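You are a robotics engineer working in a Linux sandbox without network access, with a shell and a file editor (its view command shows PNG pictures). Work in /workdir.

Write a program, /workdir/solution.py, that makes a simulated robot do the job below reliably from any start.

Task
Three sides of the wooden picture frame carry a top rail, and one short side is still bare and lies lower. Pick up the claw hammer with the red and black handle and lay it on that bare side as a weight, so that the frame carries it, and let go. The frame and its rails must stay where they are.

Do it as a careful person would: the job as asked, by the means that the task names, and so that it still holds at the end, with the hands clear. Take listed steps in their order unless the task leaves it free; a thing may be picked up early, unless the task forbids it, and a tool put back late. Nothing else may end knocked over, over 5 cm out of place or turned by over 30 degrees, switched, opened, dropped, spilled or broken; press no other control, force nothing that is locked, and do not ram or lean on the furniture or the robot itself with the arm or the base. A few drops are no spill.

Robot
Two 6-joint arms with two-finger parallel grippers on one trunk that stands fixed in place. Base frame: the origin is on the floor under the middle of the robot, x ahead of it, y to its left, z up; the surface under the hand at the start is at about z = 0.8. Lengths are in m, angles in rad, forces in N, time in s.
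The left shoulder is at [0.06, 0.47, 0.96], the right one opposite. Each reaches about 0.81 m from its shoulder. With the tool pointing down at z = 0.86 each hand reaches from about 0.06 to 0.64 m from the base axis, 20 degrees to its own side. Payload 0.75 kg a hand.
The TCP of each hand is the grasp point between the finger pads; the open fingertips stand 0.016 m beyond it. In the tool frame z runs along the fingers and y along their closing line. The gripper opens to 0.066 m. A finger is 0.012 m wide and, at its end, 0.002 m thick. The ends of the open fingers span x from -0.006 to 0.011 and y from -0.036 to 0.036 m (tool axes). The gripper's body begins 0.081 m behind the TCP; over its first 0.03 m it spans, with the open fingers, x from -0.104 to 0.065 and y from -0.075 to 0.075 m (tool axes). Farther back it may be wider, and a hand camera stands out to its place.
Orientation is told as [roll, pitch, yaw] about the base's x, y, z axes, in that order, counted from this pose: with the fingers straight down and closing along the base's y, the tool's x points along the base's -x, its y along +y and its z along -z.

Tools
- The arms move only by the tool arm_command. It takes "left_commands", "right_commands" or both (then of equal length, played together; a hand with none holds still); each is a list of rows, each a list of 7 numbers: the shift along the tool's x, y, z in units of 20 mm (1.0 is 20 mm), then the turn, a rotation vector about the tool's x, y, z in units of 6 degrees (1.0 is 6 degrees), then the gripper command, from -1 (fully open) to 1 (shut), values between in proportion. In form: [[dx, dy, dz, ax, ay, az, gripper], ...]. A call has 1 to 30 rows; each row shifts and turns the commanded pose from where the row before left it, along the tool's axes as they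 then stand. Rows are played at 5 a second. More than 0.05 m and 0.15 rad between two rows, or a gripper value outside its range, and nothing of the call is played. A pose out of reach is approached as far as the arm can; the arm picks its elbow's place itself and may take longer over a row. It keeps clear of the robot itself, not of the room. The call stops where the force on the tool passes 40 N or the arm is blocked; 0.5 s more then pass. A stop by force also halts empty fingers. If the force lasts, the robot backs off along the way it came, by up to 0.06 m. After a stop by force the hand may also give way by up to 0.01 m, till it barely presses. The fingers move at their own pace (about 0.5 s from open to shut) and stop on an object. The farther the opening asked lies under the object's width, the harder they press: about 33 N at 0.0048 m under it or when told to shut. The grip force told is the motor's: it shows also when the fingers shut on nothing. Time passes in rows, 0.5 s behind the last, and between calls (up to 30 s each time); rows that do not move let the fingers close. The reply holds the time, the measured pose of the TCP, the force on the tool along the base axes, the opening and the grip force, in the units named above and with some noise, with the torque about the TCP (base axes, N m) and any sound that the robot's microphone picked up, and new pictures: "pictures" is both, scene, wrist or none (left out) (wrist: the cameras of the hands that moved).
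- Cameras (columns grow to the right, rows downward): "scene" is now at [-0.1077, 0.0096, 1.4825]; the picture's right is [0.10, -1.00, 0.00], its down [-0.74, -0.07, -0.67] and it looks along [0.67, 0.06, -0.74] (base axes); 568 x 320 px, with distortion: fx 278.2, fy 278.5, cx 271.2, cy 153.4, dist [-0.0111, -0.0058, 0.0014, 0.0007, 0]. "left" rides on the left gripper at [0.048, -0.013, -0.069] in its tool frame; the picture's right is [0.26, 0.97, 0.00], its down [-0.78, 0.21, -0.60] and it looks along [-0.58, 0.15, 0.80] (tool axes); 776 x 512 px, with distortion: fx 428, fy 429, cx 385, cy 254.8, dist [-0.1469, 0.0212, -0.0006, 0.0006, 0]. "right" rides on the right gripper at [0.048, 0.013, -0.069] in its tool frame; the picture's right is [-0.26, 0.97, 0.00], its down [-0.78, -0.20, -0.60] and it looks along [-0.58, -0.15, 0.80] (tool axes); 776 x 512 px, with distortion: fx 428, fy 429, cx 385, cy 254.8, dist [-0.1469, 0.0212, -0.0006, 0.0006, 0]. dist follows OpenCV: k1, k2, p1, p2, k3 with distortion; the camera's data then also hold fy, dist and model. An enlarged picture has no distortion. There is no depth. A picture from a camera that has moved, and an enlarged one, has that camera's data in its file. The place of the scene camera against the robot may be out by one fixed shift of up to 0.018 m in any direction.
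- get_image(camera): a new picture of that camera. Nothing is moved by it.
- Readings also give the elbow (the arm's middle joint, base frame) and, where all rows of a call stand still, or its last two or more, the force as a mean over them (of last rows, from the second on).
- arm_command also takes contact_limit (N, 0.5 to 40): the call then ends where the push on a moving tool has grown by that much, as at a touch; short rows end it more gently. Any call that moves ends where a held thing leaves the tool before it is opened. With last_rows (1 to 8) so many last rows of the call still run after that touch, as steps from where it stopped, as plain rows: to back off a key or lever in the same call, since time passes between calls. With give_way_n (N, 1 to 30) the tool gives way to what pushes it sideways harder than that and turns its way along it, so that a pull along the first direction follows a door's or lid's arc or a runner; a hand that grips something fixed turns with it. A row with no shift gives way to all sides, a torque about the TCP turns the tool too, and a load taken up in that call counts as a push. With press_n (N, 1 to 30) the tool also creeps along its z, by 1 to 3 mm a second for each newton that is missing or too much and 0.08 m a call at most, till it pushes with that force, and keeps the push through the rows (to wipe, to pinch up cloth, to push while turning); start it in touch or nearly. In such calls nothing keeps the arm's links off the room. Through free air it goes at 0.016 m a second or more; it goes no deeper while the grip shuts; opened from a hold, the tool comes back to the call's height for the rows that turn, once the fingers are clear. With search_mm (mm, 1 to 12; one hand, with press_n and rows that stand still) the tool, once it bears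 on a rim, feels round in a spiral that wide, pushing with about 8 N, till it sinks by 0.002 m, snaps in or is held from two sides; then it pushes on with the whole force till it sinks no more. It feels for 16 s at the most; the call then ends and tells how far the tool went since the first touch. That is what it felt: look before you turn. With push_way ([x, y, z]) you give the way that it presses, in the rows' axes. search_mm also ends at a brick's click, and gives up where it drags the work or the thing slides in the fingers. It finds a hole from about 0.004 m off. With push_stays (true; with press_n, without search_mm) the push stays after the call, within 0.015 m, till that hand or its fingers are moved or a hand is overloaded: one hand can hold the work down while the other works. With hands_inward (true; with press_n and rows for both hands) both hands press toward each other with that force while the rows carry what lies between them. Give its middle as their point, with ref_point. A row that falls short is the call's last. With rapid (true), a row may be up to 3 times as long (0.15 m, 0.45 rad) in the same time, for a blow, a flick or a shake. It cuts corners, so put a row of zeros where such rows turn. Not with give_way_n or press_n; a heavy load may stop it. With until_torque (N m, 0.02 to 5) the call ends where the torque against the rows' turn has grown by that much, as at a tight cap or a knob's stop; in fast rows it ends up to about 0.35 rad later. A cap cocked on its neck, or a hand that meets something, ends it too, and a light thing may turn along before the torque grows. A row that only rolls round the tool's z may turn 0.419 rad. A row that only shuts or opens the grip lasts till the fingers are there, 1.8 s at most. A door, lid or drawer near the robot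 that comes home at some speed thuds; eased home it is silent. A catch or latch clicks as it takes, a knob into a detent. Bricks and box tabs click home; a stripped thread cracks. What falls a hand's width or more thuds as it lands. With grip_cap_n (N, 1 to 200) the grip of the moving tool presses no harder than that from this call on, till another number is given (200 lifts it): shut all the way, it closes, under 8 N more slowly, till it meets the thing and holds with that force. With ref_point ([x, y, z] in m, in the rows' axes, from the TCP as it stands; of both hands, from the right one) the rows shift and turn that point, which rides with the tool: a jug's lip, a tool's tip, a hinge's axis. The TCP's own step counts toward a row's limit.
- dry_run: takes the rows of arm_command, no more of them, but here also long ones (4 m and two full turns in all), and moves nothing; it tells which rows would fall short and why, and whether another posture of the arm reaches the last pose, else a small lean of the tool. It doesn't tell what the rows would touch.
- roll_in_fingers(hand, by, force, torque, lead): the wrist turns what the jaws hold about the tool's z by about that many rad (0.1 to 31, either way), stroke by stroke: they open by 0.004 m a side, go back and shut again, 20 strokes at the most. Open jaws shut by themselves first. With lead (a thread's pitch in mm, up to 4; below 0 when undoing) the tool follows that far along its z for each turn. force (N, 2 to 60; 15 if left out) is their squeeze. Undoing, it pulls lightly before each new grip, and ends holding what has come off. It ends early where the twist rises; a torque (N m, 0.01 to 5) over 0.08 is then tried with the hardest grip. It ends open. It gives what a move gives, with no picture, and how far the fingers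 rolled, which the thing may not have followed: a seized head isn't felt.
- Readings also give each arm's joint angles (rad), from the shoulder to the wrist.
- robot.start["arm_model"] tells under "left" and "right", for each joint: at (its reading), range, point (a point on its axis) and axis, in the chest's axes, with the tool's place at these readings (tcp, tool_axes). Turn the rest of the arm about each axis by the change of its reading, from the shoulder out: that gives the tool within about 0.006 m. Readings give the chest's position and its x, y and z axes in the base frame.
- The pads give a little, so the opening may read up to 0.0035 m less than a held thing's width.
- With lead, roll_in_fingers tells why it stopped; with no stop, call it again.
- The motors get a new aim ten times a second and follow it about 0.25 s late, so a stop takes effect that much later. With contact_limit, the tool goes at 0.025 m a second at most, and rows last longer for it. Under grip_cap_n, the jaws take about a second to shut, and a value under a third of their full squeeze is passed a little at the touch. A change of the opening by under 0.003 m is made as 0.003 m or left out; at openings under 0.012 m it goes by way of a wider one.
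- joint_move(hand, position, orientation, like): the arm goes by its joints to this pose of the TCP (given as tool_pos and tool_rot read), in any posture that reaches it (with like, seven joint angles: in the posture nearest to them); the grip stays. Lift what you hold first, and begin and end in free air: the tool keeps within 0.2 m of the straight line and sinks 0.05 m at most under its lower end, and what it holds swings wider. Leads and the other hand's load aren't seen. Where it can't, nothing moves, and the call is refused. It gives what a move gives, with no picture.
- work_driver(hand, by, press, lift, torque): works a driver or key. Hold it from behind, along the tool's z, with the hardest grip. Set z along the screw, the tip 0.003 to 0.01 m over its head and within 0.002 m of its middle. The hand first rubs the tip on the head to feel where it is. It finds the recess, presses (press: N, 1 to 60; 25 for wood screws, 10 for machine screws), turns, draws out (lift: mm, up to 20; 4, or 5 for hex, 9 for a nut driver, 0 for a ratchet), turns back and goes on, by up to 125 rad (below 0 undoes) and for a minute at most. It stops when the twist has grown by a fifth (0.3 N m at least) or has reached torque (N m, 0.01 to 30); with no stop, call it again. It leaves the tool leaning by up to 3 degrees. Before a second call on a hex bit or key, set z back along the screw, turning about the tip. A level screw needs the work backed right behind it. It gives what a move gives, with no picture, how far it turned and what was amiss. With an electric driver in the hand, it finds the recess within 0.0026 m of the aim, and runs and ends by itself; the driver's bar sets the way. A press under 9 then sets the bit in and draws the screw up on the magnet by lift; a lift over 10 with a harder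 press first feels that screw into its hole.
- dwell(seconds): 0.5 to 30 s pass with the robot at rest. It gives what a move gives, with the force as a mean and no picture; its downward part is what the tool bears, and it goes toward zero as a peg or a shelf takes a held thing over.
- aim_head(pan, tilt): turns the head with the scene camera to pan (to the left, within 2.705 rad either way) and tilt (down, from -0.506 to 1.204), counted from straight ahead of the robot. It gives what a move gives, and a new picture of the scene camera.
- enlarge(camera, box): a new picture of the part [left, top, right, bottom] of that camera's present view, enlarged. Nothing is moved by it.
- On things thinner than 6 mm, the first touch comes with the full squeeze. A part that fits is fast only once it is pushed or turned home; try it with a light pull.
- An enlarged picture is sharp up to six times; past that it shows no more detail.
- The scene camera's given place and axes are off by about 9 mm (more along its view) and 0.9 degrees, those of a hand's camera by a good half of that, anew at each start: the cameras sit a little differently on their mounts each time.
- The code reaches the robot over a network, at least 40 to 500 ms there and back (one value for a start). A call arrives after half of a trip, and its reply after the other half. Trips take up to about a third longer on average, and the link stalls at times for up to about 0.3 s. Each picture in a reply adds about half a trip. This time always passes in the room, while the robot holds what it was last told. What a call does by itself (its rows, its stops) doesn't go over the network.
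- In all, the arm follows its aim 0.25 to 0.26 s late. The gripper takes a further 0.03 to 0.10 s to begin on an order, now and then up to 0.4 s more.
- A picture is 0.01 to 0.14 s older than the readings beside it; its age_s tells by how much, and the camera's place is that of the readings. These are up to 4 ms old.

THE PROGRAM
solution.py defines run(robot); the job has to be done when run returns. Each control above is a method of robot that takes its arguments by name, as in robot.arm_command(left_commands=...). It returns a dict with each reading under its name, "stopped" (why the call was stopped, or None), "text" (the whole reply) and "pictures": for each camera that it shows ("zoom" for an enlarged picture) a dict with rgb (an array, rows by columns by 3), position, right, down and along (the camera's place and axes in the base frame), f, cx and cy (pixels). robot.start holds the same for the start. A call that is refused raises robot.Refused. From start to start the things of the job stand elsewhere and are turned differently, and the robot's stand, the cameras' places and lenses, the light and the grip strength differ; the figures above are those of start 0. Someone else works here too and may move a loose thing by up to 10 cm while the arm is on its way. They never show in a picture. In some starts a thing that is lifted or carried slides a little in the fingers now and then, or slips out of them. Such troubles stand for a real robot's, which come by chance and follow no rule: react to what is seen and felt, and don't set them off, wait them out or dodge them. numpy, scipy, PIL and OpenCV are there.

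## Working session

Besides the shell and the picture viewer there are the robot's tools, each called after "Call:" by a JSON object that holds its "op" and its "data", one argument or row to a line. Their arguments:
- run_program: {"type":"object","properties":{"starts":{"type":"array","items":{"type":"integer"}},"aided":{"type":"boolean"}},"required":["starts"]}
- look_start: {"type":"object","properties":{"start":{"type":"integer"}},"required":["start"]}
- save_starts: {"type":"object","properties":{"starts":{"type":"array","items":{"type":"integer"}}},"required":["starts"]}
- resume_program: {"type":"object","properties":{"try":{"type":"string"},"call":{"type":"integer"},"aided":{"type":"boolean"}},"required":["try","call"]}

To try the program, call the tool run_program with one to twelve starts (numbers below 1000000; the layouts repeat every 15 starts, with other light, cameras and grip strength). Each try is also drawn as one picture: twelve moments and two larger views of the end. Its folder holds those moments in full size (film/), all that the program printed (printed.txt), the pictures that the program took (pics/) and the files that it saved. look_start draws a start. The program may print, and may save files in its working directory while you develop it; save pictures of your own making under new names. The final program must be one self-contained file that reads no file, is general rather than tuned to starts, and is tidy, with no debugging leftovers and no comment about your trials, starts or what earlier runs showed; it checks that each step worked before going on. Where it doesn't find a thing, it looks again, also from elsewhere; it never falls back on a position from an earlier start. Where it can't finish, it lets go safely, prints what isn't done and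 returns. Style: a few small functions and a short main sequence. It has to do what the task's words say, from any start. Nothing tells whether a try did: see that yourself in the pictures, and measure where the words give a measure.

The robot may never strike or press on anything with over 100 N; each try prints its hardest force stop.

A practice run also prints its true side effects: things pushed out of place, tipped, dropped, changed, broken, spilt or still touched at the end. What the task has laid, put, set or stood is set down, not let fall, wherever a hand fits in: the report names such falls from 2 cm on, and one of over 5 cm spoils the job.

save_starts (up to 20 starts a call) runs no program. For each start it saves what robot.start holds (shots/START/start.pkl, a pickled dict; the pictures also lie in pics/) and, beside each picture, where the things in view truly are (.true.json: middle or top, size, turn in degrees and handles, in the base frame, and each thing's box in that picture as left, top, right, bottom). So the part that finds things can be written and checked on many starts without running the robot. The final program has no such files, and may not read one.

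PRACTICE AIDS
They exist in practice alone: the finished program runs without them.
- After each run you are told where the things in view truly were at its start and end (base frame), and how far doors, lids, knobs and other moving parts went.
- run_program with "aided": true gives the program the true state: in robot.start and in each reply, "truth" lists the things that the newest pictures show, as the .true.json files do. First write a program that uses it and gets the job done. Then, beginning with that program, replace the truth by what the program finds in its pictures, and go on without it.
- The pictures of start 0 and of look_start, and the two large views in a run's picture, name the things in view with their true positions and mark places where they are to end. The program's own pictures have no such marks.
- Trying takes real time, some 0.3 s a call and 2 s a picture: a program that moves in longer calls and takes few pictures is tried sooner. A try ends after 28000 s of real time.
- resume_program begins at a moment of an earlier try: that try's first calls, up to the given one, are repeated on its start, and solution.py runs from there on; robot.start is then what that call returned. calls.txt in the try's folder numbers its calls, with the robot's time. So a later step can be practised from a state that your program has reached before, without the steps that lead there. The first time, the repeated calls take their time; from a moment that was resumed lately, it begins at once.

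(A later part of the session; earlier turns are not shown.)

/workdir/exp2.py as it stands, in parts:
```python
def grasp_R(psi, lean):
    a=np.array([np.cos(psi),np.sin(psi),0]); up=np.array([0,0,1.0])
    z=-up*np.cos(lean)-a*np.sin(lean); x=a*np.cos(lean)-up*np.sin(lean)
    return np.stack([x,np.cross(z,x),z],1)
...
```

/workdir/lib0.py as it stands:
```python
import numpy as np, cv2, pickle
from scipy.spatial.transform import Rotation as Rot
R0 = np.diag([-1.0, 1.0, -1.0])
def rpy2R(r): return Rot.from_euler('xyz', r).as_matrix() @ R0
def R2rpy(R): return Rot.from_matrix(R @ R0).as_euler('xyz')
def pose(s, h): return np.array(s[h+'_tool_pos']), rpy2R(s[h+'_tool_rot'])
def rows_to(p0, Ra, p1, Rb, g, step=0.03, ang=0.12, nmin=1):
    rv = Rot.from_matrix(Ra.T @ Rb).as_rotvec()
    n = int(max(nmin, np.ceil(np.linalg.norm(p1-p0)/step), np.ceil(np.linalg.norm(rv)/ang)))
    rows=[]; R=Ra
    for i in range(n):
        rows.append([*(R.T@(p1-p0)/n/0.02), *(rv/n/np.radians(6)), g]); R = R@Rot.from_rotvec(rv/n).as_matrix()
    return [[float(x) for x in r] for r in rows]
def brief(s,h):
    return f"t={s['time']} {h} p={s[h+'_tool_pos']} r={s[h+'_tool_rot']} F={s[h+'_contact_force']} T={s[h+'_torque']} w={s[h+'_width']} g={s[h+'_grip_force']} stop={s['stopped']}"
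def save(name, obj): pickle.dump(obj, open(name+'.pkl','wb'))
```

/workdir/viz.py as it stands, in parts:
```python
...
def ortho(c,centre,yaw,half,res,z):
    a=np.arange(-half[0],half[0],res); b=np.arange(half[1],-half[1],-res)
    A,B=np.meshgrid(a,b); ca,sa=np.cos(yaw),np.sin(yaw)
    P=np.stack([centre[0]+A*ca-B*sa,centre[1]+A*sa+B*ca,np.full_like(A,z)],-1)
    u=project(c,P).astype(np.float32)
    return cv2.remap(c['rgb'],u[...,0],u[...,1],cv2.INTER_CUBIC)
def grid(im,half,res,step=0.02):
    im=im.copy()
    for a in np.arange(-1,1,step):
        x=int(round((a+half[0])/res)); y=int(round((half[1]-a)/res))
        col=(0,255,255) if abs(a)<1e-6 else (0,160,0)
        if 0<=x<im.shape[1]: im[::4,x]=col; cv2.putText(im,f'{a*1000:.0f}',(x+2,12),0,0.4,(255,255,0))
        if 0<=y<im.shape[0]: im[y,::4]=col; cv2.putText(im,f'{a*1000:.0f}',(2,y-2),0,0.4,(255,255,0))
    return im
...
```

View /workdir/runs/003_start5/film.png

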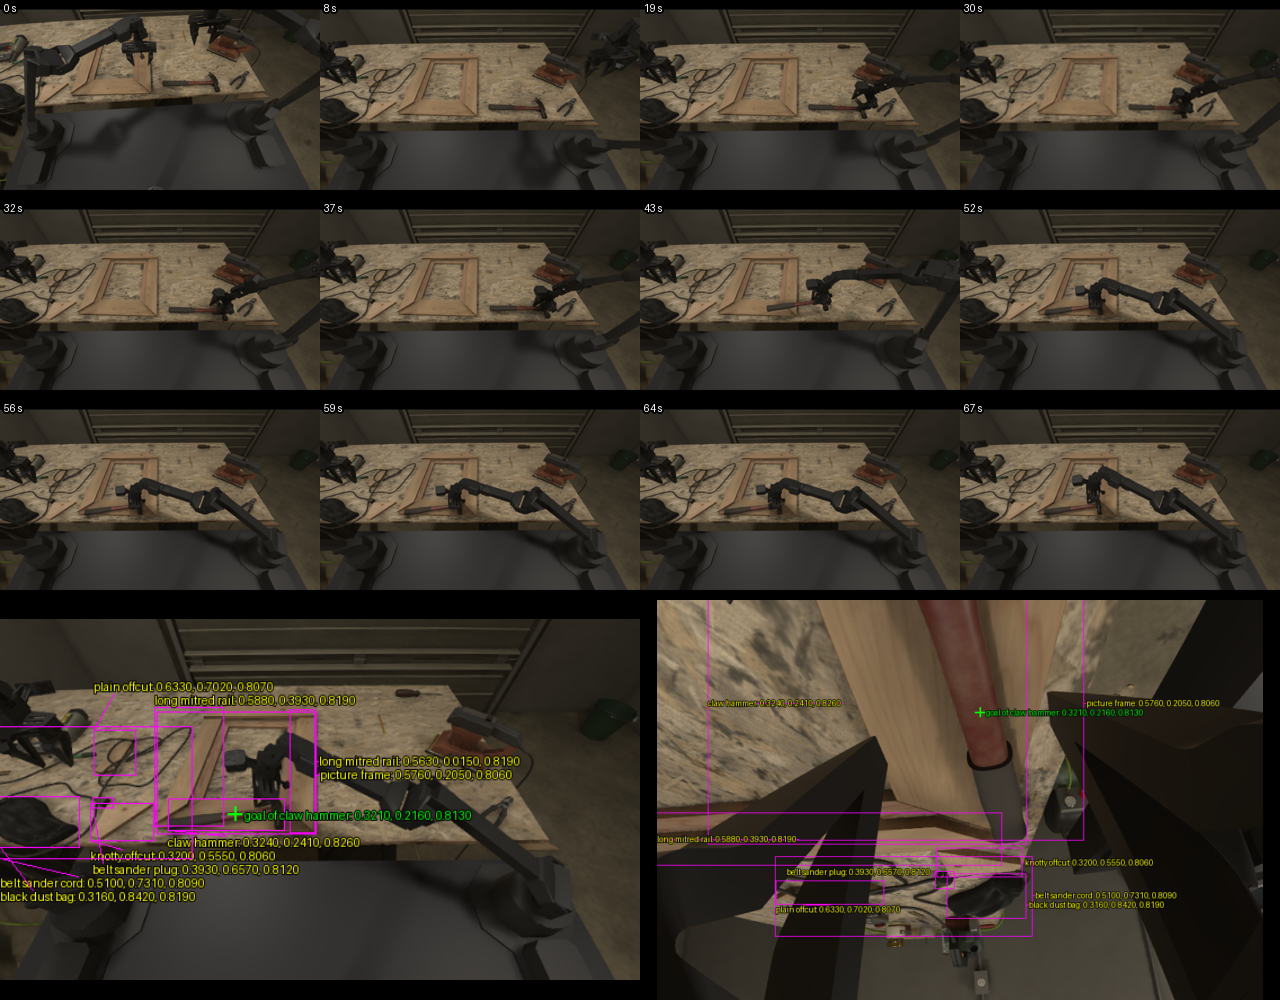

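```bash
cd /workdir; python3 -c "
import cv2,numpy as np
P='runs/003_start5/pics/'
a=[cv2.imread(P+n+'_right.png') for n in ['012','013','014','026','027','028','031','033','041']]
a=[cv2.resize(x,(582,384),interpolation=cv2.INTER_AREA) for x in a]
im=np.vstack([np.hstack(a[i:i+3]) for i in (0,3,6)])
cv2.imwrite('tmp/a.png',np.clip(im*1.3,0,255).astype(np.uint8))
"
cat > kin.py <<'EOF'
import numpy as np
from scipy.spatial.transform import Rotation as Rot
def fk(m,q,chest=np.array([0,0,0.96])):
    R=np.eye(3); t=np.zeros(3); J=[]
    for pt,ax,a,qq in zip(m['point'],m['axis'],m['at'],q):
        ax=np.array(ax); pt=np.array(pt)
        J.append((R@ax,R@pt+t+chest))
        Ri=Rot.from_rotvec(ax*(qq-a)).as_matrix()
        t=R@(pt-Ri@pt)+t; R=R@Ri
    p=R@np.array(m['tcp'])+t+chest; Rt=R@np.array(m['tool_axes']).T
    Jm=np.array([np.r_[np.cross(ax,p-pt),ax] for ax,pt in J]).T
    return p,Rt,Jm
def ik(m,p,R,q):
    q=np.array(q,float)
    for i in range(100):
        p0,Ra,J=fk(m,q); e=np.r_[p-p0,Rot.from_matrix(R@Ra.T).as_rotvec()]
        q+=J.T@np.linalg.solve(J@J.T+1e-5*np.eye(6),e)
        if np.linalg.norm(e)<1e-6: break
    return q
EOF
python3 -c "
from kin import *; from lib0 import *
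import pickle
exec(open('exp2.py').read().split('def run')[0])
m=pickle.load(open('shots/5/start.pkl','rb'))['arm_model']['right']
L=pickle.load(open('runs/003_start5/log.pkl','rb'))
np.set_printoptions(precision=3,suppress=True,linewidth=200)
R2=grasp_R(np.radians(-83),np.radians(28))
for k,z in [('over',.897),('down0.05',.877),('down0.03',.857),('down0.02',.847),('down0.01',.837),('down0',.827),('down-0.005',.822),('open',.822),('end',.927)]:
    s=L[k]; q=np.array(s['right_joint angles']); qc=ik(m,np.array([.3295,.1465,z]),R2,q)
    p,R,J=fk(m,q)
    tau=J.T@np.r_[s['right_contact_force'],s['right_torque']]
    print(k,q[[0,1,3,4,5,6]],'q-qc',(q-qc)[[0,1,3,4,5,6]],'tau',tau[[0,1,3,4,5,6]].round(2), (p-s['right_tool_pos'])*1000)
print(L['over']['text'])
"

```

```text
over [ 1.07   1.168  0.286  0.274  1.325 -0.63 ] q-qc [-0.008  0.039 -0.026 -0.01   0.023  0.006] tau [ 0.74  3.8   3.95 -0.1   3.68 -0.02] [-0.068  0.161 -0.056]
down0.05 [ 1.07   1.168  0.429  0.281  1.222 -0.656] q-qc [-0.008  0.069 -0.009 -0.012  0.012  0.008] tau [-2.48  0.37 -4.15 -0.66 -6.33  0.01] [-0.128  0.098 -0.284]
down0.03 [ 1.068  1.141  0.49   0.295  1.159 -0.677] q-qc [-0.01   0.042 -0.015 -0.006  0.013  0.009] tau [-1.61 -2.76 -5.15 -0.03 -5.11  0.02] [ 0.355 -0.019  0.334]
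down0.02 [ 1.068  1.127  0.525  0.302  1.126 -0.689] q-qc [-0.01   0.023 -0.004 -0.003  0.007  0.006] tau [-1.4  -6.22 -7.31  0.3  -5.55  0.03] [-0.14   0.024 -0.212]
down0.01 [ 1.068  1.117  0.55   0.309  1.098 -0.7  ] q-qc [-0.01   0.006  0.002 -0.     0.004  0.004] tau [-2.3  -7.82 -7.8   0.22 -5.07 -0.01] [-0.357  0.171  0.057]
down0 [ 1.066  1.115  0.557  0.314  1.08  -0.703] q-qc [-0.012 -0.005 -0.006  0.001  0.009  0.009] tau [-0.47 -7.35 -4.27  0.64 -0.73  0.03] [ 0.423 -0.126  0.313]
down-0.005 [ 1.066  1.115  0.56   0.318  1.07  -0.707] q-qc [-0.012 -0.011 -0.009  0.003  0.01   0.009] tau [-1.21 -9.92 -6.39  0.69 -1.87  0.03] [ 0.498 -0.258  0.122]
open [ 1.059  1.114  0.562  0.316  1.054 -0.712] q-qc [-0.019 -0.012 -0.007  0.001 -0.006  0.004] tau [-3.1  -9.85 -7.76  0.26 -3.8   0.05] [0.096 0.083 0.012]
end [ 1.068  1.143  0.26   0.276  1.349 -0.625] q-qc [-0.01   0.32  -0.572 -0.015  0.253  0.068] tau [-0.05 -0.15  1.04  0.02  2.06 -0.04] [-0.358  0.131  0.427]
time: 47.9
left_tool_pos: [0.2983, 0.5527, 1.0784]
left_tool_rot: [-0.026, -0.005, 0.002]
left_contact_force: [-1.7, -0.7, -1.2]
left_mean force: [-0.57, -0.58, -0.29]
left_torque: [0.07, -0.03, 0.02]
left_width: 0.0659
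left_grip_force: 0.0
left_joint angles: [-0.354, -0.349, 0.0, 1.868, 0.024, 1.628, -0.351]
left_elbow: [0.0161, 0.4539, 1.2621]
right_tool_pos: [0.3345, 0.1404, 0.8783]
right_tool_rot: [0.016, -0.454, 1.678]
right_contact_force: [-9.3, -17.8, -3.7]
right_mean force: [-11.77, -21.52, -5.4]
right_torque: [0.3, -0.11, -0.05]
right_width: 0.0237
right_grip_force: 24.6
right_joint angles: [1.07, 1.168, 0.0, 0.286, 0.274, 1.325, -0.63]
right_elbow: [0.2041, -0.2071, 1.0231]
right joints allow a turn about the tool's z of: [3.665, -2.443]
chest position: [0.0, -0.0, 0.9601]
chest axes: [[1.0, 0.0, -0.0001], [0.0, 1.0, 0.0], [0.0001, 0.0, 1.0]]
head pan, tilt: [-0.002, 0.901]
stops so far: 2, the hardest at 68 N
```

View /workdir/tmp/a.png

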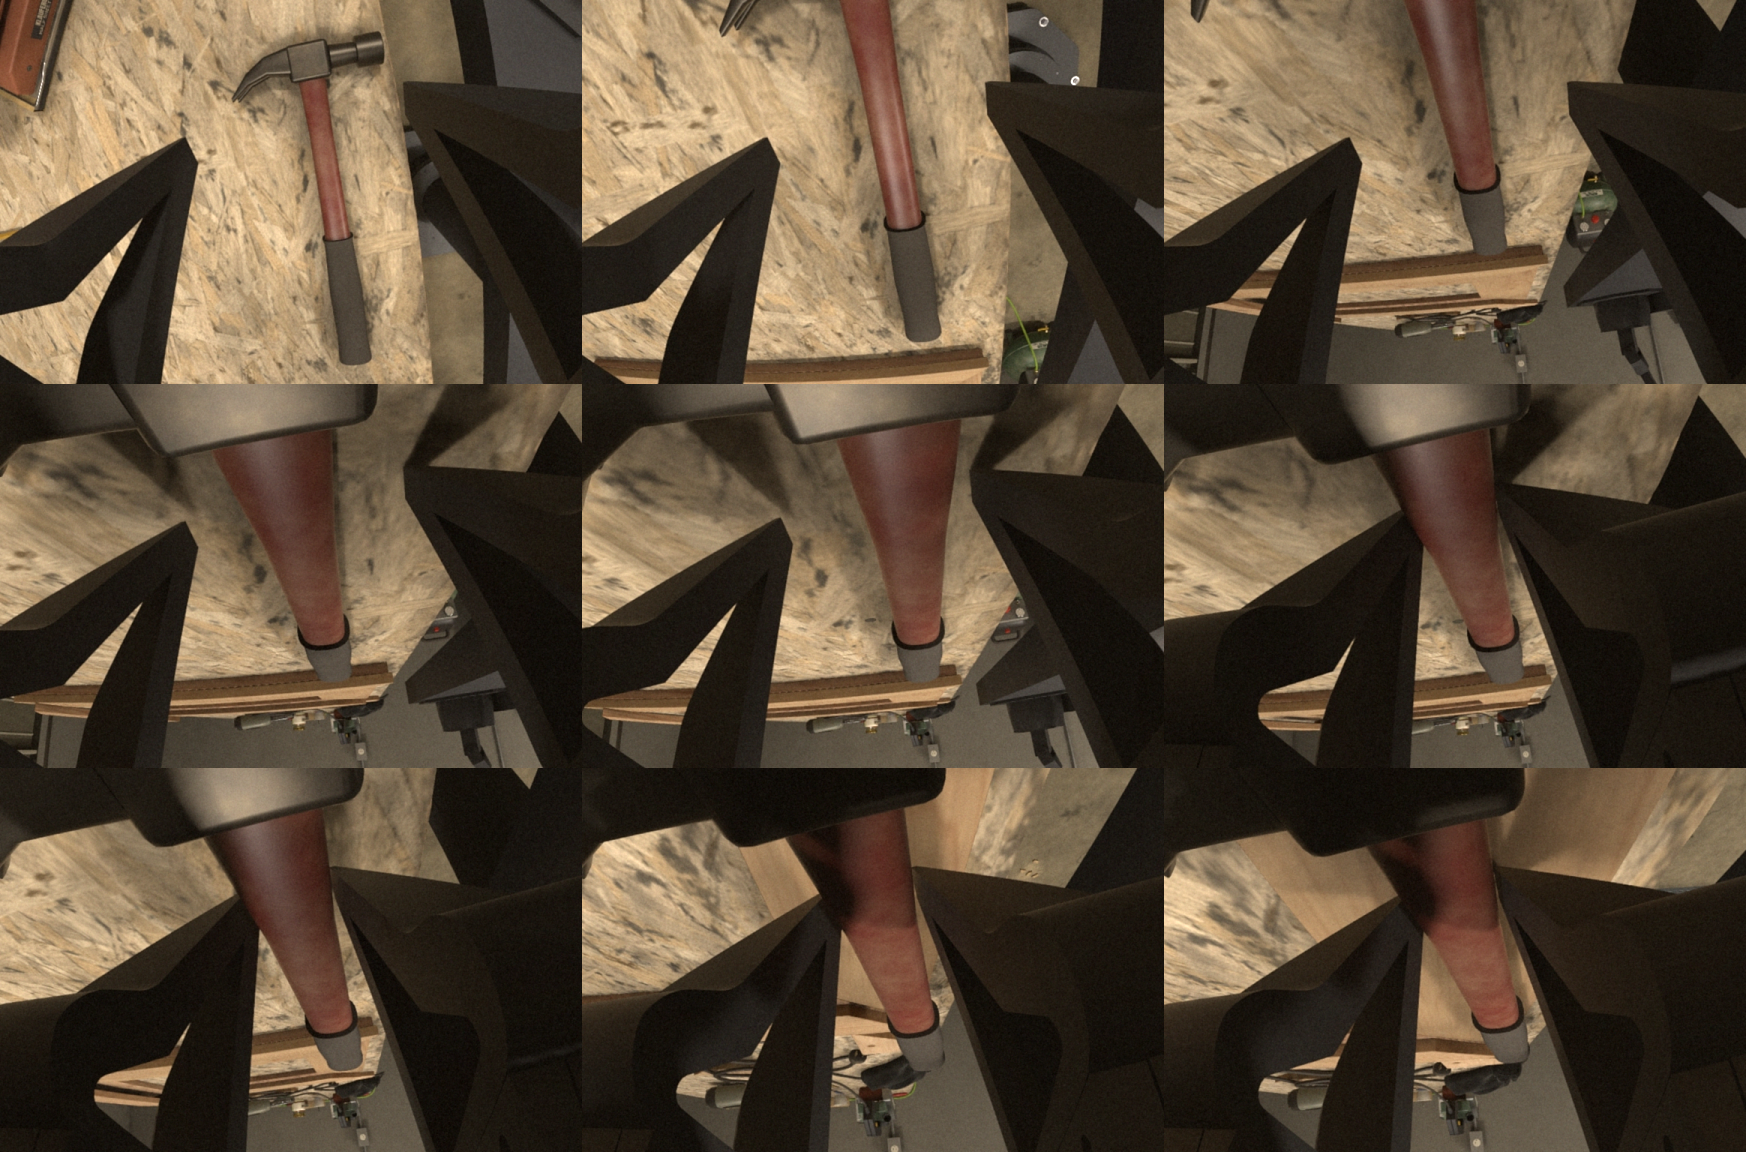

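```bash
cd /workdir; cat > exp3.py <<'EOF'
def run(robot):
    s = robot.start
    M=s['arm_model']
    cmd={h:pose(s,h) for h in ('left','right')}
    log=[]
    def go(h,p,R,g=-1,step=0.03,ang=0.12,hold=0,**k):
        nonlocal s
        p=np.array(p,float)
        rows=rows_to(*cmd[h],p,R,g,step,ang)+[[0,0,0,0,0,0,g]]*hold
        while rows:
            s = robot.arm_command(**{h+'_commands':rows[:30]},**k); rows=rows[30:]
        cmd[h]=(p,R)
        if s['stopped']: print(s['stopped']); cmd[h]=pose(s,h)
    def rec(h,tag):
        q=np.array(s[h+'_joint angles']); qc=ik(M[h],*cmd[h],q)
        log.append((h,tag,s['time'],q,qc,s[h+'_contact_force'],s[h+'_torque']))
    go('right',[0.30,-0.5,1.10],R0)
    for h,P in [('left',[0.30,0.3,1.0]),('left',[0.35,0.05,1.0]),('right',[0.4,-0.1,1.0])]:
        if h=='right': go('left',[0.30,0.55,1.08],R0)
        go(h,P,R0,hold=2); rec(h,'arrive')
        qc=ik(M[h],*cmd[h],s[h+'_joint angles'])
        sg=np.array([1,1,0,-1,1,1,1.0])
        for d in [0.06,0.03]+[-0.015]*6+[-0.06,'w',0.02,0.02,0.02,0.02,'w']:
            if d=='w':
                for i in range(2):
                    s=robot.dwell(seconds=8); rec(h,'dwell')
                continue
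            qc=qc+sg*d
            p,R,_=fk(M[h],qc); go(h,p,R,step=0.01,ang=0.04,hold=1); rec(h,d)
    save('log',log)
EOF
cat lib0.py kin.py exp3.py > solution.py
```

```text
(no output)
```

Call:
{"op": "run_program", "data": {
  "starts": [1,2,3],
  "aided": true
}}

```text
start 1: the program ran to its end; ended at 180 s after 56 calls; force stops 0; side effects: none; picture: runs/004_start1/film.png
truly, at the start (base frame, m): claw hammer middle [0.3, -0.217, 0.813], turned -89.0 degrees; frame front side top [0.271, 0.266, 0.813], turned -92.0 degrees; long mitred rail middle [0.513, 0.065, 0.819], turned -2.0 degrees; picture frame middle [0.526, 0.255, 0.806], turned -90.0 degrees; sheet sander switch middle [0.531, -0.513, 0.969], slid to 0.0 (shut 0.0, open 0.01); long mitred rail middle [0.538, 0.443, 0.819], turned 177.0 degrees
truly, at the end (base frame, m): claw hammer middle [0.3, -0.217, 0.813], turned -89.0 degrees; frame front side top [0.271, 0.266, 0.813], turned -92.0 degrees; long mitred rail middle [0.513, 0.065, 0.819], turned -2.0 degrees; knotty offcut middle [0.27, 0.605, 0.806], turned -89.0 degrees; belt sander plug middle [0.343, 0.707, 0.812], turned 162.0 degrees; long mitred rail middle [0.538, 0.443, 0.819], turned 177.0 degrees; belt sander cord middle [0.461, 0.781, 0.809]; picture frame middle [0.526, 0.255, 0.806], turned -90.0 degrees; front paper clamp middle [0.581, -0.41, 0.819], turned to -0.0 degrees (shut 0.0, open 70.0); pencil middle [0.722, -0.25, 0.804], turned -90.0 degrees; black dust bag middle [0.266, 0.892, 0.819]; plain offcut middle [0.583, 0.752, 0.807], turned 176.0 degrees
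truly, parts that move: sheet sander switch slides from 0 (shut) to 10 (open) mm: 0 at the start, 0 to 0 on the way, 0 at the end; rear paper clamp turns from 0 (shut) to 70 (open) degrees: -0 at the start, -0 to -0 on the way, -0 at the end; front paper clamp turns from 0 (shut) to 70 (open) degrees: -0 at the start, -0 to -0 on the way, -0 at the end

start 2: the program ran to its end; ended at 177 s after 56 calls; force stops 0; side effects: none; picture: runs/004_start2/film.png
truly, at the start (base frame, m): claw hammer middle [0.309, -0.309, 0.813], turned -88.0 degrees; frame front side top [0.321, 0.166, 0.813], turned -92.0 degrees; sheet sander switch middle [0.581, -0.613, 0.969], slid to 0.0 (shut 0.0, open 0.01); sheet sander middle [0.575, -0.62, 0.883], turned 52.0 degrees; pliers middle [0.334, -0.62, 0.808], turned -52.0 degrees; front paper clamp middle [0.631, -0.51, 0.819], turned to -0.0 degrees (shut 0.0, open 70.0); rear paper clamp middle [0.519, -0.653, 0.819], turned to -0.0 degrees (shut 0.0, open 70.0); long mitred rail middle [0.563, -0.035, 0.819], turned -2.0 degrees; picture frame middle [0.576, 0.155, 0.806], turned -90.0 degrees
truly, at the end (base frame, m): claw hammer middle [0.309, -0.309, 0.813], turned -88.0 degrees; frame front side top [0.321, 0.166, 0.813], turned -92.0 degrees; long mitred rail middle [0.563, -0.035, 0.819], turned -2.0 degrees; knotty offcut middle [0.32, 0.505, 0.806], turned -89.0 degrees; belt sander plug middle [0.393, 0.607, 0.812], turned 162.0 degrees; picture frame middle [0.576, 0.155, 0.806], turned -90.0 degrees; black dust bag middle [0.316, 0.792, 0.819]; belt sander cord middle [0.51, 0.681, 0.809]; plain offcut middle [0.633, 0.652, 0.807], turned 176.0 degrees; long mitred rail middle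 [0.588, 0.343, 0.819], turned 177.0 degrees
truly, parts that move: sheet sander switch slides from 0 (shut) to 10 (open) mm: 0 at the start, 0 to 0 on the way, 0 at the end; front paper clamp turns from 0 (shut) to 70 (open) degrees: -0 at the start, -0 to -0 on the way, -0 at the end; rear paper clamp turns from 0 (shut) to 70 (open) degrees: -0 at the start, -0 to -0 on the way, -0 at the end

start 3: the program ran to its end; ended at 170 s after 56 calls; force stops 0; side effects: none; picture: runs/004_start3/film.png
truly, at the start (base frame, m): claw hammer middle [0.461, -0.092, 0.813], turned -5.0 degrees; frame front side top [0.271, 0.266, 0.813], turned -92.0 degrees; picture frame middle [0.526, 0.255, 0.806], turned -90.0 degrees; long mitred rail middle [0.513, 0.065, 0.819], turned -2.0 degrees; long mitred rail middle [0.538, 0.443, 0.819], turned 177.0 degrees
truly, at the end (base frame, m): claw hammer middle [0.461, -0.092, 0.813], turned -5.0 degrees; frame front side top [0.271, 0.266, 0.813], turned -92.0 degrees; long mitred rail middle [0.513, 0.065, 0.819], turned -2.0 degrees; knotty offcut middle [0.27, 0.605, 0.806], turned -89.0 degrees; belt sander plug middle [0.343, 0.708, 0.812], turned 162.0 degrees; long mitred rail middle [0.538, 0.443, 0.819], turned 177.0 degrees; belt sander cord middle [0.46, 0.781, 0.809]; front paper clamp middle [0.581, -0.41, 0.819], turned to -0.0 degrees (shut 0.0, open 70.0); pencil middle [0.723, -0.25, 0.804], turned -90.0 degrees; picture frame middle [0.526, 0.255, 0.806], turned -90.0 degrees; black dust bag middle [0.266, 0.892, 0.819]; plain offcut middle [0.583, 0.753, 0.807], turned 176.0 degrees; sheet sander middle [0.525, -0.52, 0.883], turned 52.0 degrees
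truly, parts that move: rear paper clamp turns from 0 (shut) to 70 (open) degrees: -0 at the start, -0 to -0 on the way, -0 at the end; front paper clamp turns from 0 (shut) to 70 (open) degrees: -0 at the start, -0 to -0 on the way, -0 at the end
```

```bash
cd /workdir; python3 -c "
import pickle,numpy as np
np.set_printoptions(precision=0,suppress=True,linewidth=200,formatter={'float':lambda x:'%4.0f'%x})
Ls=[pickle.load(open(f'runs/004_start{i}/log.pkl','rb')) for i in (1,2,3)]
for rows in zip(*Ls):
    print(rows[0][0][0],'%7s'%rows[0][1],*[((r[3]-r[4])*1000)[[0,1,3,4,5,6]] for r in rows])
"
```

```text
l  arrive [ -12    6   -1    2   -2  -15] [  -7   15   -5    8   -0  -11] [  -0   13   -7    2    5   -2]
l    0.06 [  -6  -23   17    4  -13   -8] [  -9  -14   10    7   -2  -15] [  -6  -16    8   -1   -2  -10]
l    0.03 [  -3  -21   14    0   -8   -7] [  -6  -21   12    3   -6   -5] [   1  -14    7   -4   -1   -2]
l  -0.015 [  -2   -6    2   10   -5   -6] [  -3   -6   -3   10    4   -9] [   2    1   -7    2    5    5]
l  -0.015 [   1    9   -2    7   -1   -1] [  -2    9   -1    7    1   -7] [   3   12   -8    3    6    7]
l  -0.015 [   2   12   -5   10    2    1] [  -3   13   -5   10    4   -6] [   4   10   -7    2    4    1]
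l  -0.015 [   3    9   -3    6    2   -1] [  -2   16   -6   11    3   -1] [  -0    7   -4    5    5    1]
l  -0.015 [   1   12   -4   10    1   -2] [  -4   14   -4   10    1   -9] [   6   10   -9   -1   10   11]
l  -0.015 [  -0    8    0    8   -3    1] [  -5   11   -1   13    2   -6] [  -0    9   -5    5    4   -1]
l   -0.06 [   1   12   -7   10   -1   -5] [ -10    8   -2   17    1  -16] [   3    7   -2    4    3   -0]
l   dwell [  -3   10   -4    8   -1   -5] [ -11    7    3   17    1  -16] [   1    5    3    4    1   -0]
l   dwell [  -3    7   -4    8   -3   -5] [ -13    3    3   15   -1  -17] [   1    3    3    4    1   -0]
l    0.02 [  -4  -12    9    2   -7  -10] [ -12  -17   16    8   -9  -13] [  -4  -19   11    2   -0  -10]
l    0.02 [  -4  -16   10    5   -4   -5] [ -13  -21   15    9   -8  -19] [  -1  -18   12   -3   -4   -3]
l    0.02 [  -9  -15   11    6   -7  -15] [ -10  -18   16    6  -10  -13] [  -0  -18   11   -3   -3   -2]
l    0.02 [  -9  -19    8    9   -4   -8] [  -8  -21   15    3   -8  -14] [  -2  -17   10   -3   -2   -0]
l   dwell [  -8  -17    3    9   -2   -8] [  -6  -17    8    7   -6   -8] [  -1  -17    5   -3   -1    2]
l   dwell [  -8  -17    3    9   -2   -8] [  -6  -16    6    9   -4   -8] [  -1  -16    3   -3   -1    2]
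l  arrive [  -4  -17   18    1   -9   -6] [  -4  -19   18    4   -5   -7] [  -1   -7    5   -3    1   -4]
l    0.06 [  -3   -9   -1   -2   -1   -1] [  -7  -21   20    0  -13   -7] [   2  -10   11  -10   -5   -1]
l    0.03 [  -2   -7   -1   -7    2   -2] [  -4  -16   12   -5   -5   -4] [   2  -10   12  -12   -7    0]
l  -0.015 [   4    8    4   -1    2    1] [   1   -1   -5    3   -0   -0] [   3    5   -5   -3    4    3]
l  -0.015 [   4   21    6    2   -3   -1] [  -0   14  -13    5    8   -2] [   4   20   -8   -3    3    0]
l  -0.015 [   3   25   -5   -2    7    3] [   1   27   -7    5    4    4] [   8   30   -7   -9    3    3]
l  -0.015 [   2   28   -6    2   -0   -1] [   2   33  -10    4    8    5] [   8   36  -10   -7    6    1]
l  -0.015 [   3   31  -11    1    6   -2] [   2   31   -7    3    4    3] [   5   30   -4   -2    3    3]
l  -0.015 [   4   32  -15   -1    7    3] [   3   27   -3    1    2    2] [   4   31   -9   -3    6    3]
l   -0.06 [   2   20    1    3    1    0] [   2   27   -7    7    8   -1] [   3   26   -4   -2    3   -2]
l   dwell [  -0   17    3    3   -1    0] [  -0   22   -4    7    6   -1] [   3   23    1   -2    1   -2]
l   dwell [  -0   13    5    3   -3    0] [  -0   19   -4    7    6   -1] [   3   19    1   -2    1   -2]
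l    0.02 [  -3   -7   16   -1   -5   -3] [  -3   -1   11    1   -4   -2] [  -1   -2    7   -8   -3   -4]
l    0.02 [  -2  -18   13   -2   -5   -9] [  -5  -14    8    0   -3   -3] [  -4  -12   15   -5  -11   -7]
l    0.02 [  -1  -10    4   -4   -0   -4] [  -3  -13    5   -1   -0   -9] [  -3   -9    5   -6   -3   -4]
l    0.02 [  -0   -6   -2   -5    4   -2] [  -0  -16   11   -2   -8   -4] [  -0  -12   13   -7   -4   -2]
l   dwell [  -0   -4   -6   -5    4   -2] [  -0  -13    6    2   -6   -4] [  -0  -10    6   -7   -2   -2]
l   dwell [   2   -2   -8   -5    4   -2] [  -0  -11    5    2   -6   -4] [   2   -8    5   -7    0   -2]
r  arrive [  -5   -9    6    1   -3   -3] [   1   -4   10   -6   -3    2] [  -2  -18   16    1  -10   -5]
r    0.06 [  -2   -4   -2   -3    5    1] [   0   -1    5  -17   -2    3] [  -5  -10   -1   -2    2   -9]
r    0.03 [  -2   -5   -1   -2    1   -1] [   0    8   -8  -14    8   -4] [  -2  -10    1   -7   -4    1]
r  -0.015 [   4   10  -11    3    9    2] [   5   23  -18   -8   13    7] [   1    5   -9    3   -0    2]
r  -0.015 [   5   25   -7    4    3    0] [   6   38  -19   -9   12    8] [   0   20  -15    2    7    0]
r  -0.015 [   1   37  -15    3   10    2] [   5   49  -20   -8   11    6] [   0   32   -7    1    3    1]
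r  -0.015 [   3   38  -21    4   18    3] [   6   52  -23   -8   16    7] [  -1   33  -12    6    4    0]
r  -0.015 [   4   44  -28    1   22    3] [   7   46  -14  -11    8    6] [   2   37  -22    0   13    3]
r  -0.015 [   2   38  -22    2   16   -1] [   5   42   -8  -11    6    6] [   1   33  -10    8    4   -1]
r   -0.06 [   1   30   -7    7    6    1] [   7   41   -7   -9   -1    8] [   0   32  -13    8    8    1]
r   dwell [  -1   25   -3    5    3    1] [   5   34    2   -9   -4    8] [  -2   27   -9    7    6    1]
r   dwell [  -1   21   -1    5    3    1] [   5   30    4   -9   -4    8] [  -2   23   -8    7    6    1]
r    0.02 [  -3    1   -1   -1    2   -3] [   1    8   -2  -17    2    2] [  -3    3    5    1   -5   -2]
r    0.02 [  -1   -6    4    2   -0   -4] [   2    4   -0  -11   -0   -1] [  -3  -15    6   -2   -6   -1]
r    0.02 [  -1   -7    5   -1   -1   -3] [   1    2    1  -11   -1   -1] [  -4  -16    9    1  -10   -1]
r    0.02 [  -1  -15   14   -4   -7   -1] [   2   -1    7  -16   -2   -2] [  -5   -6   -3   -2   -0   -7]
r   dwell [   1  -11   11   -2   -6   -1] [   2    3    2  -16   -2   -1] [  -3   -3   -8    0    1   -6]
r   dwell [   1  -10   11   -2   -6   -1] [   4    4   -2  -16   -0   -1] [  -3   -1  -11    0    3   -6]
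```

```bash
cd /workdir; python3 -c "
from viz import *
L=pickle.load(open('runs/003_start5/log.pkl','rb'))
h=(0.19,0.085); r=0.00025
c=L['look0']['pictures']['right']
a=grid(ortho(c,(0.332,-0.246),np.radians(-93),h,r,0.813),h,r,0.01)
im=c['rgb'].astype(np.float32)+4
im=cv2.GaussianBlur(im,(0,0),0.8)
f1=np.clip(np.log(im[...,0]/im[...,1])*300,0,255); f2=np.clip(np.log(im[...,0]/im[...,2])*250,0,255)
b=np.hstack([f1,f2])[:,:a.shape[1]].astype(np.uint8)
cv2.imwrite('tmp/a.png',np.vstack([a[:,:,::-1],cv2.cvtColor(b,cv2.COLOR_GRAY2BGR)]))
"
```

```text
(no output)
```

View /workdir/tmp/a.png

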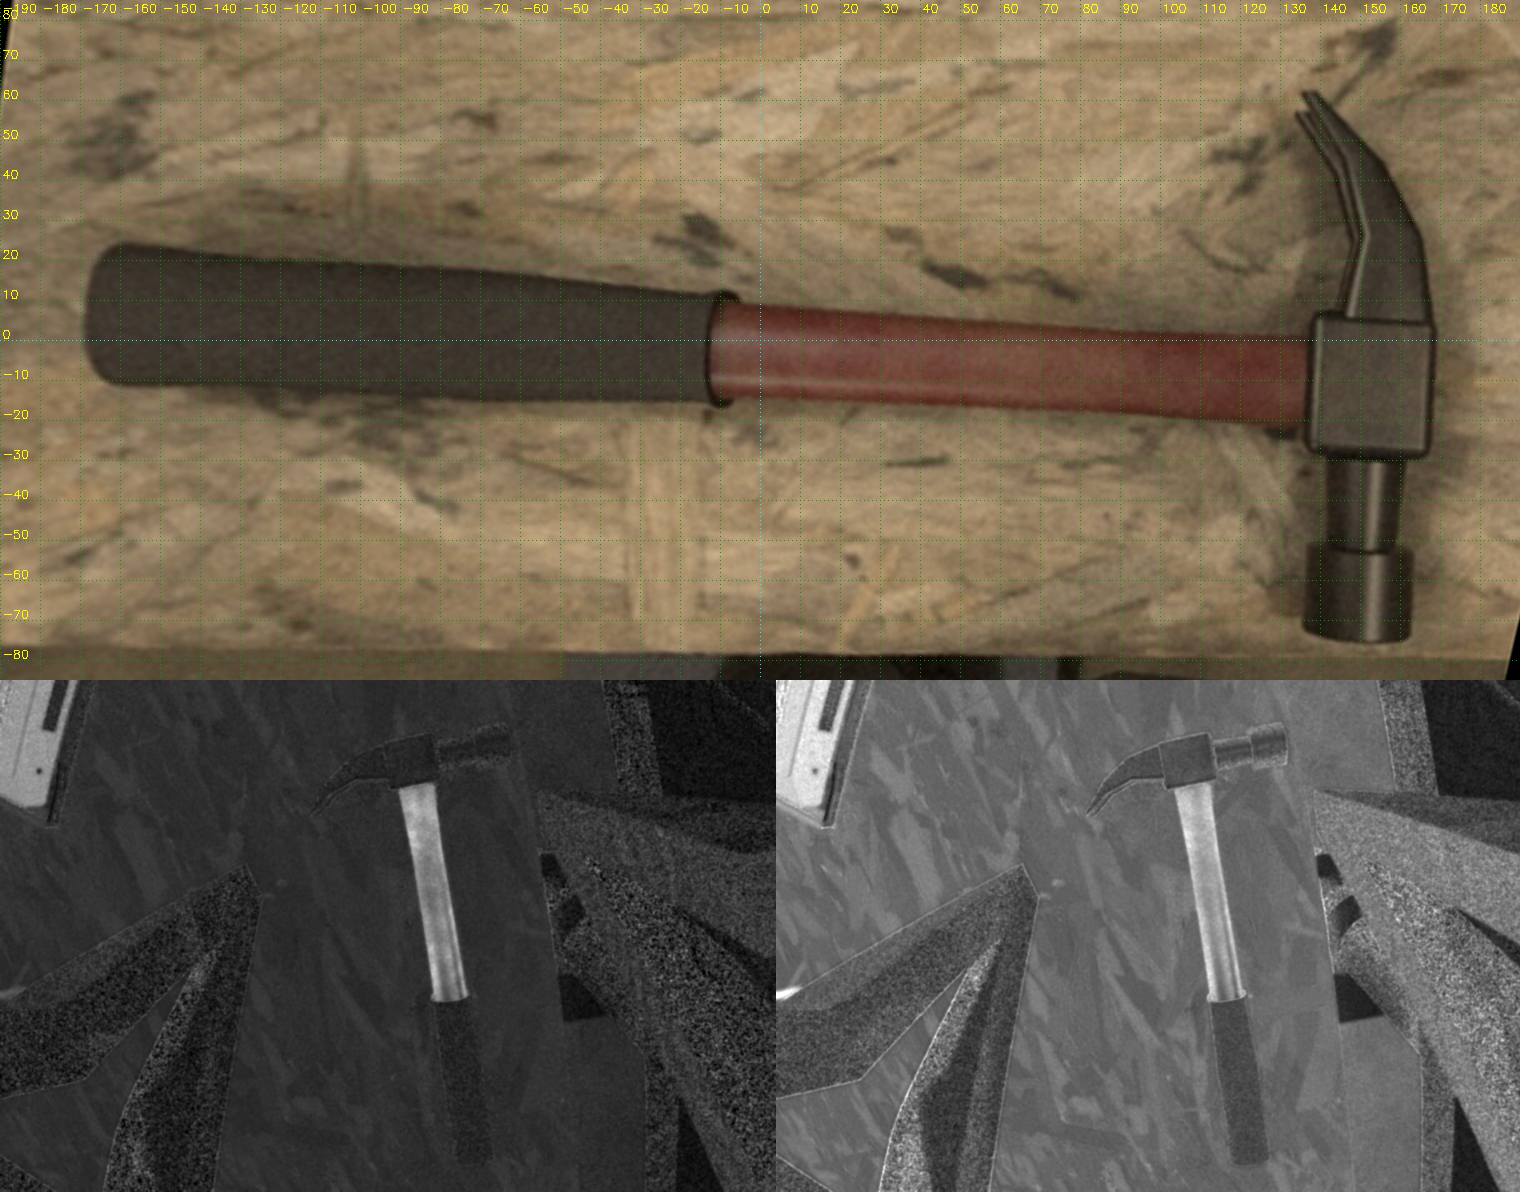

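```bash
cd /workdir; cat > exp4.py <<'EOF'
def run(robot):
    s = robot.start
    L=[];Rr=[]
    for h,P,rows in (('left',[0.28,0.55,1.12],L),('right',[0.28,-0.55,1.12],Rr)):
        p,R=pose(s,h); q=np.r_[p[:2],1.12]
        rows+=rows_to(p,R,q,R0,-1,1,1,5)+rows_to(q,R0,np.array(P),R0,-1,1,1,16)
    robot.arm_command(left_commands=L,right_commands=Rr)
    s=robot.aim_head(pan=0.0,tilt=0.9); log={'scene':s['pictures']['scene'],'truth':s['truth']}
    c=log['scene']
    def proj(P):
        d=np.array(P)-c['position']; z=d@c['along']
        return np.stack([c['cx']+c['f']*(d@c['right'])/z, c['cy']+c['f']*(d@c['down'])/z],-1)
    T={t['name']:t for t in s['truth']}
    def zoom(P):
        u=proj(P); b=[int(x) for x in (*u.min(0),*u.max(0)+1)]
        return robot.enlarge(camera='scene',box=b)['pictures']['zoom']
    b=np.array(T['frame front side']['top'])
    log['frame']=zoom([b+[x,y,0] for x in (-0.09,0.58) for y in (-0.28,0.28)])
    b=np.array(T['claw hammer']['centre']); a=np.radians(T['claw hammer']['yaw']); a=np.array([np.cos(a),np.sin(a),0]); n=np.cross([0,0,1],a)
    log['hammer']=zoom([b+a*x+n*y for x in (-0.21,0.21) for y in (-0.1,0.1)])
    save('log',log)
EOF
cat lib0.py exp4.py > solution.py
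```

```text
(no output)
```

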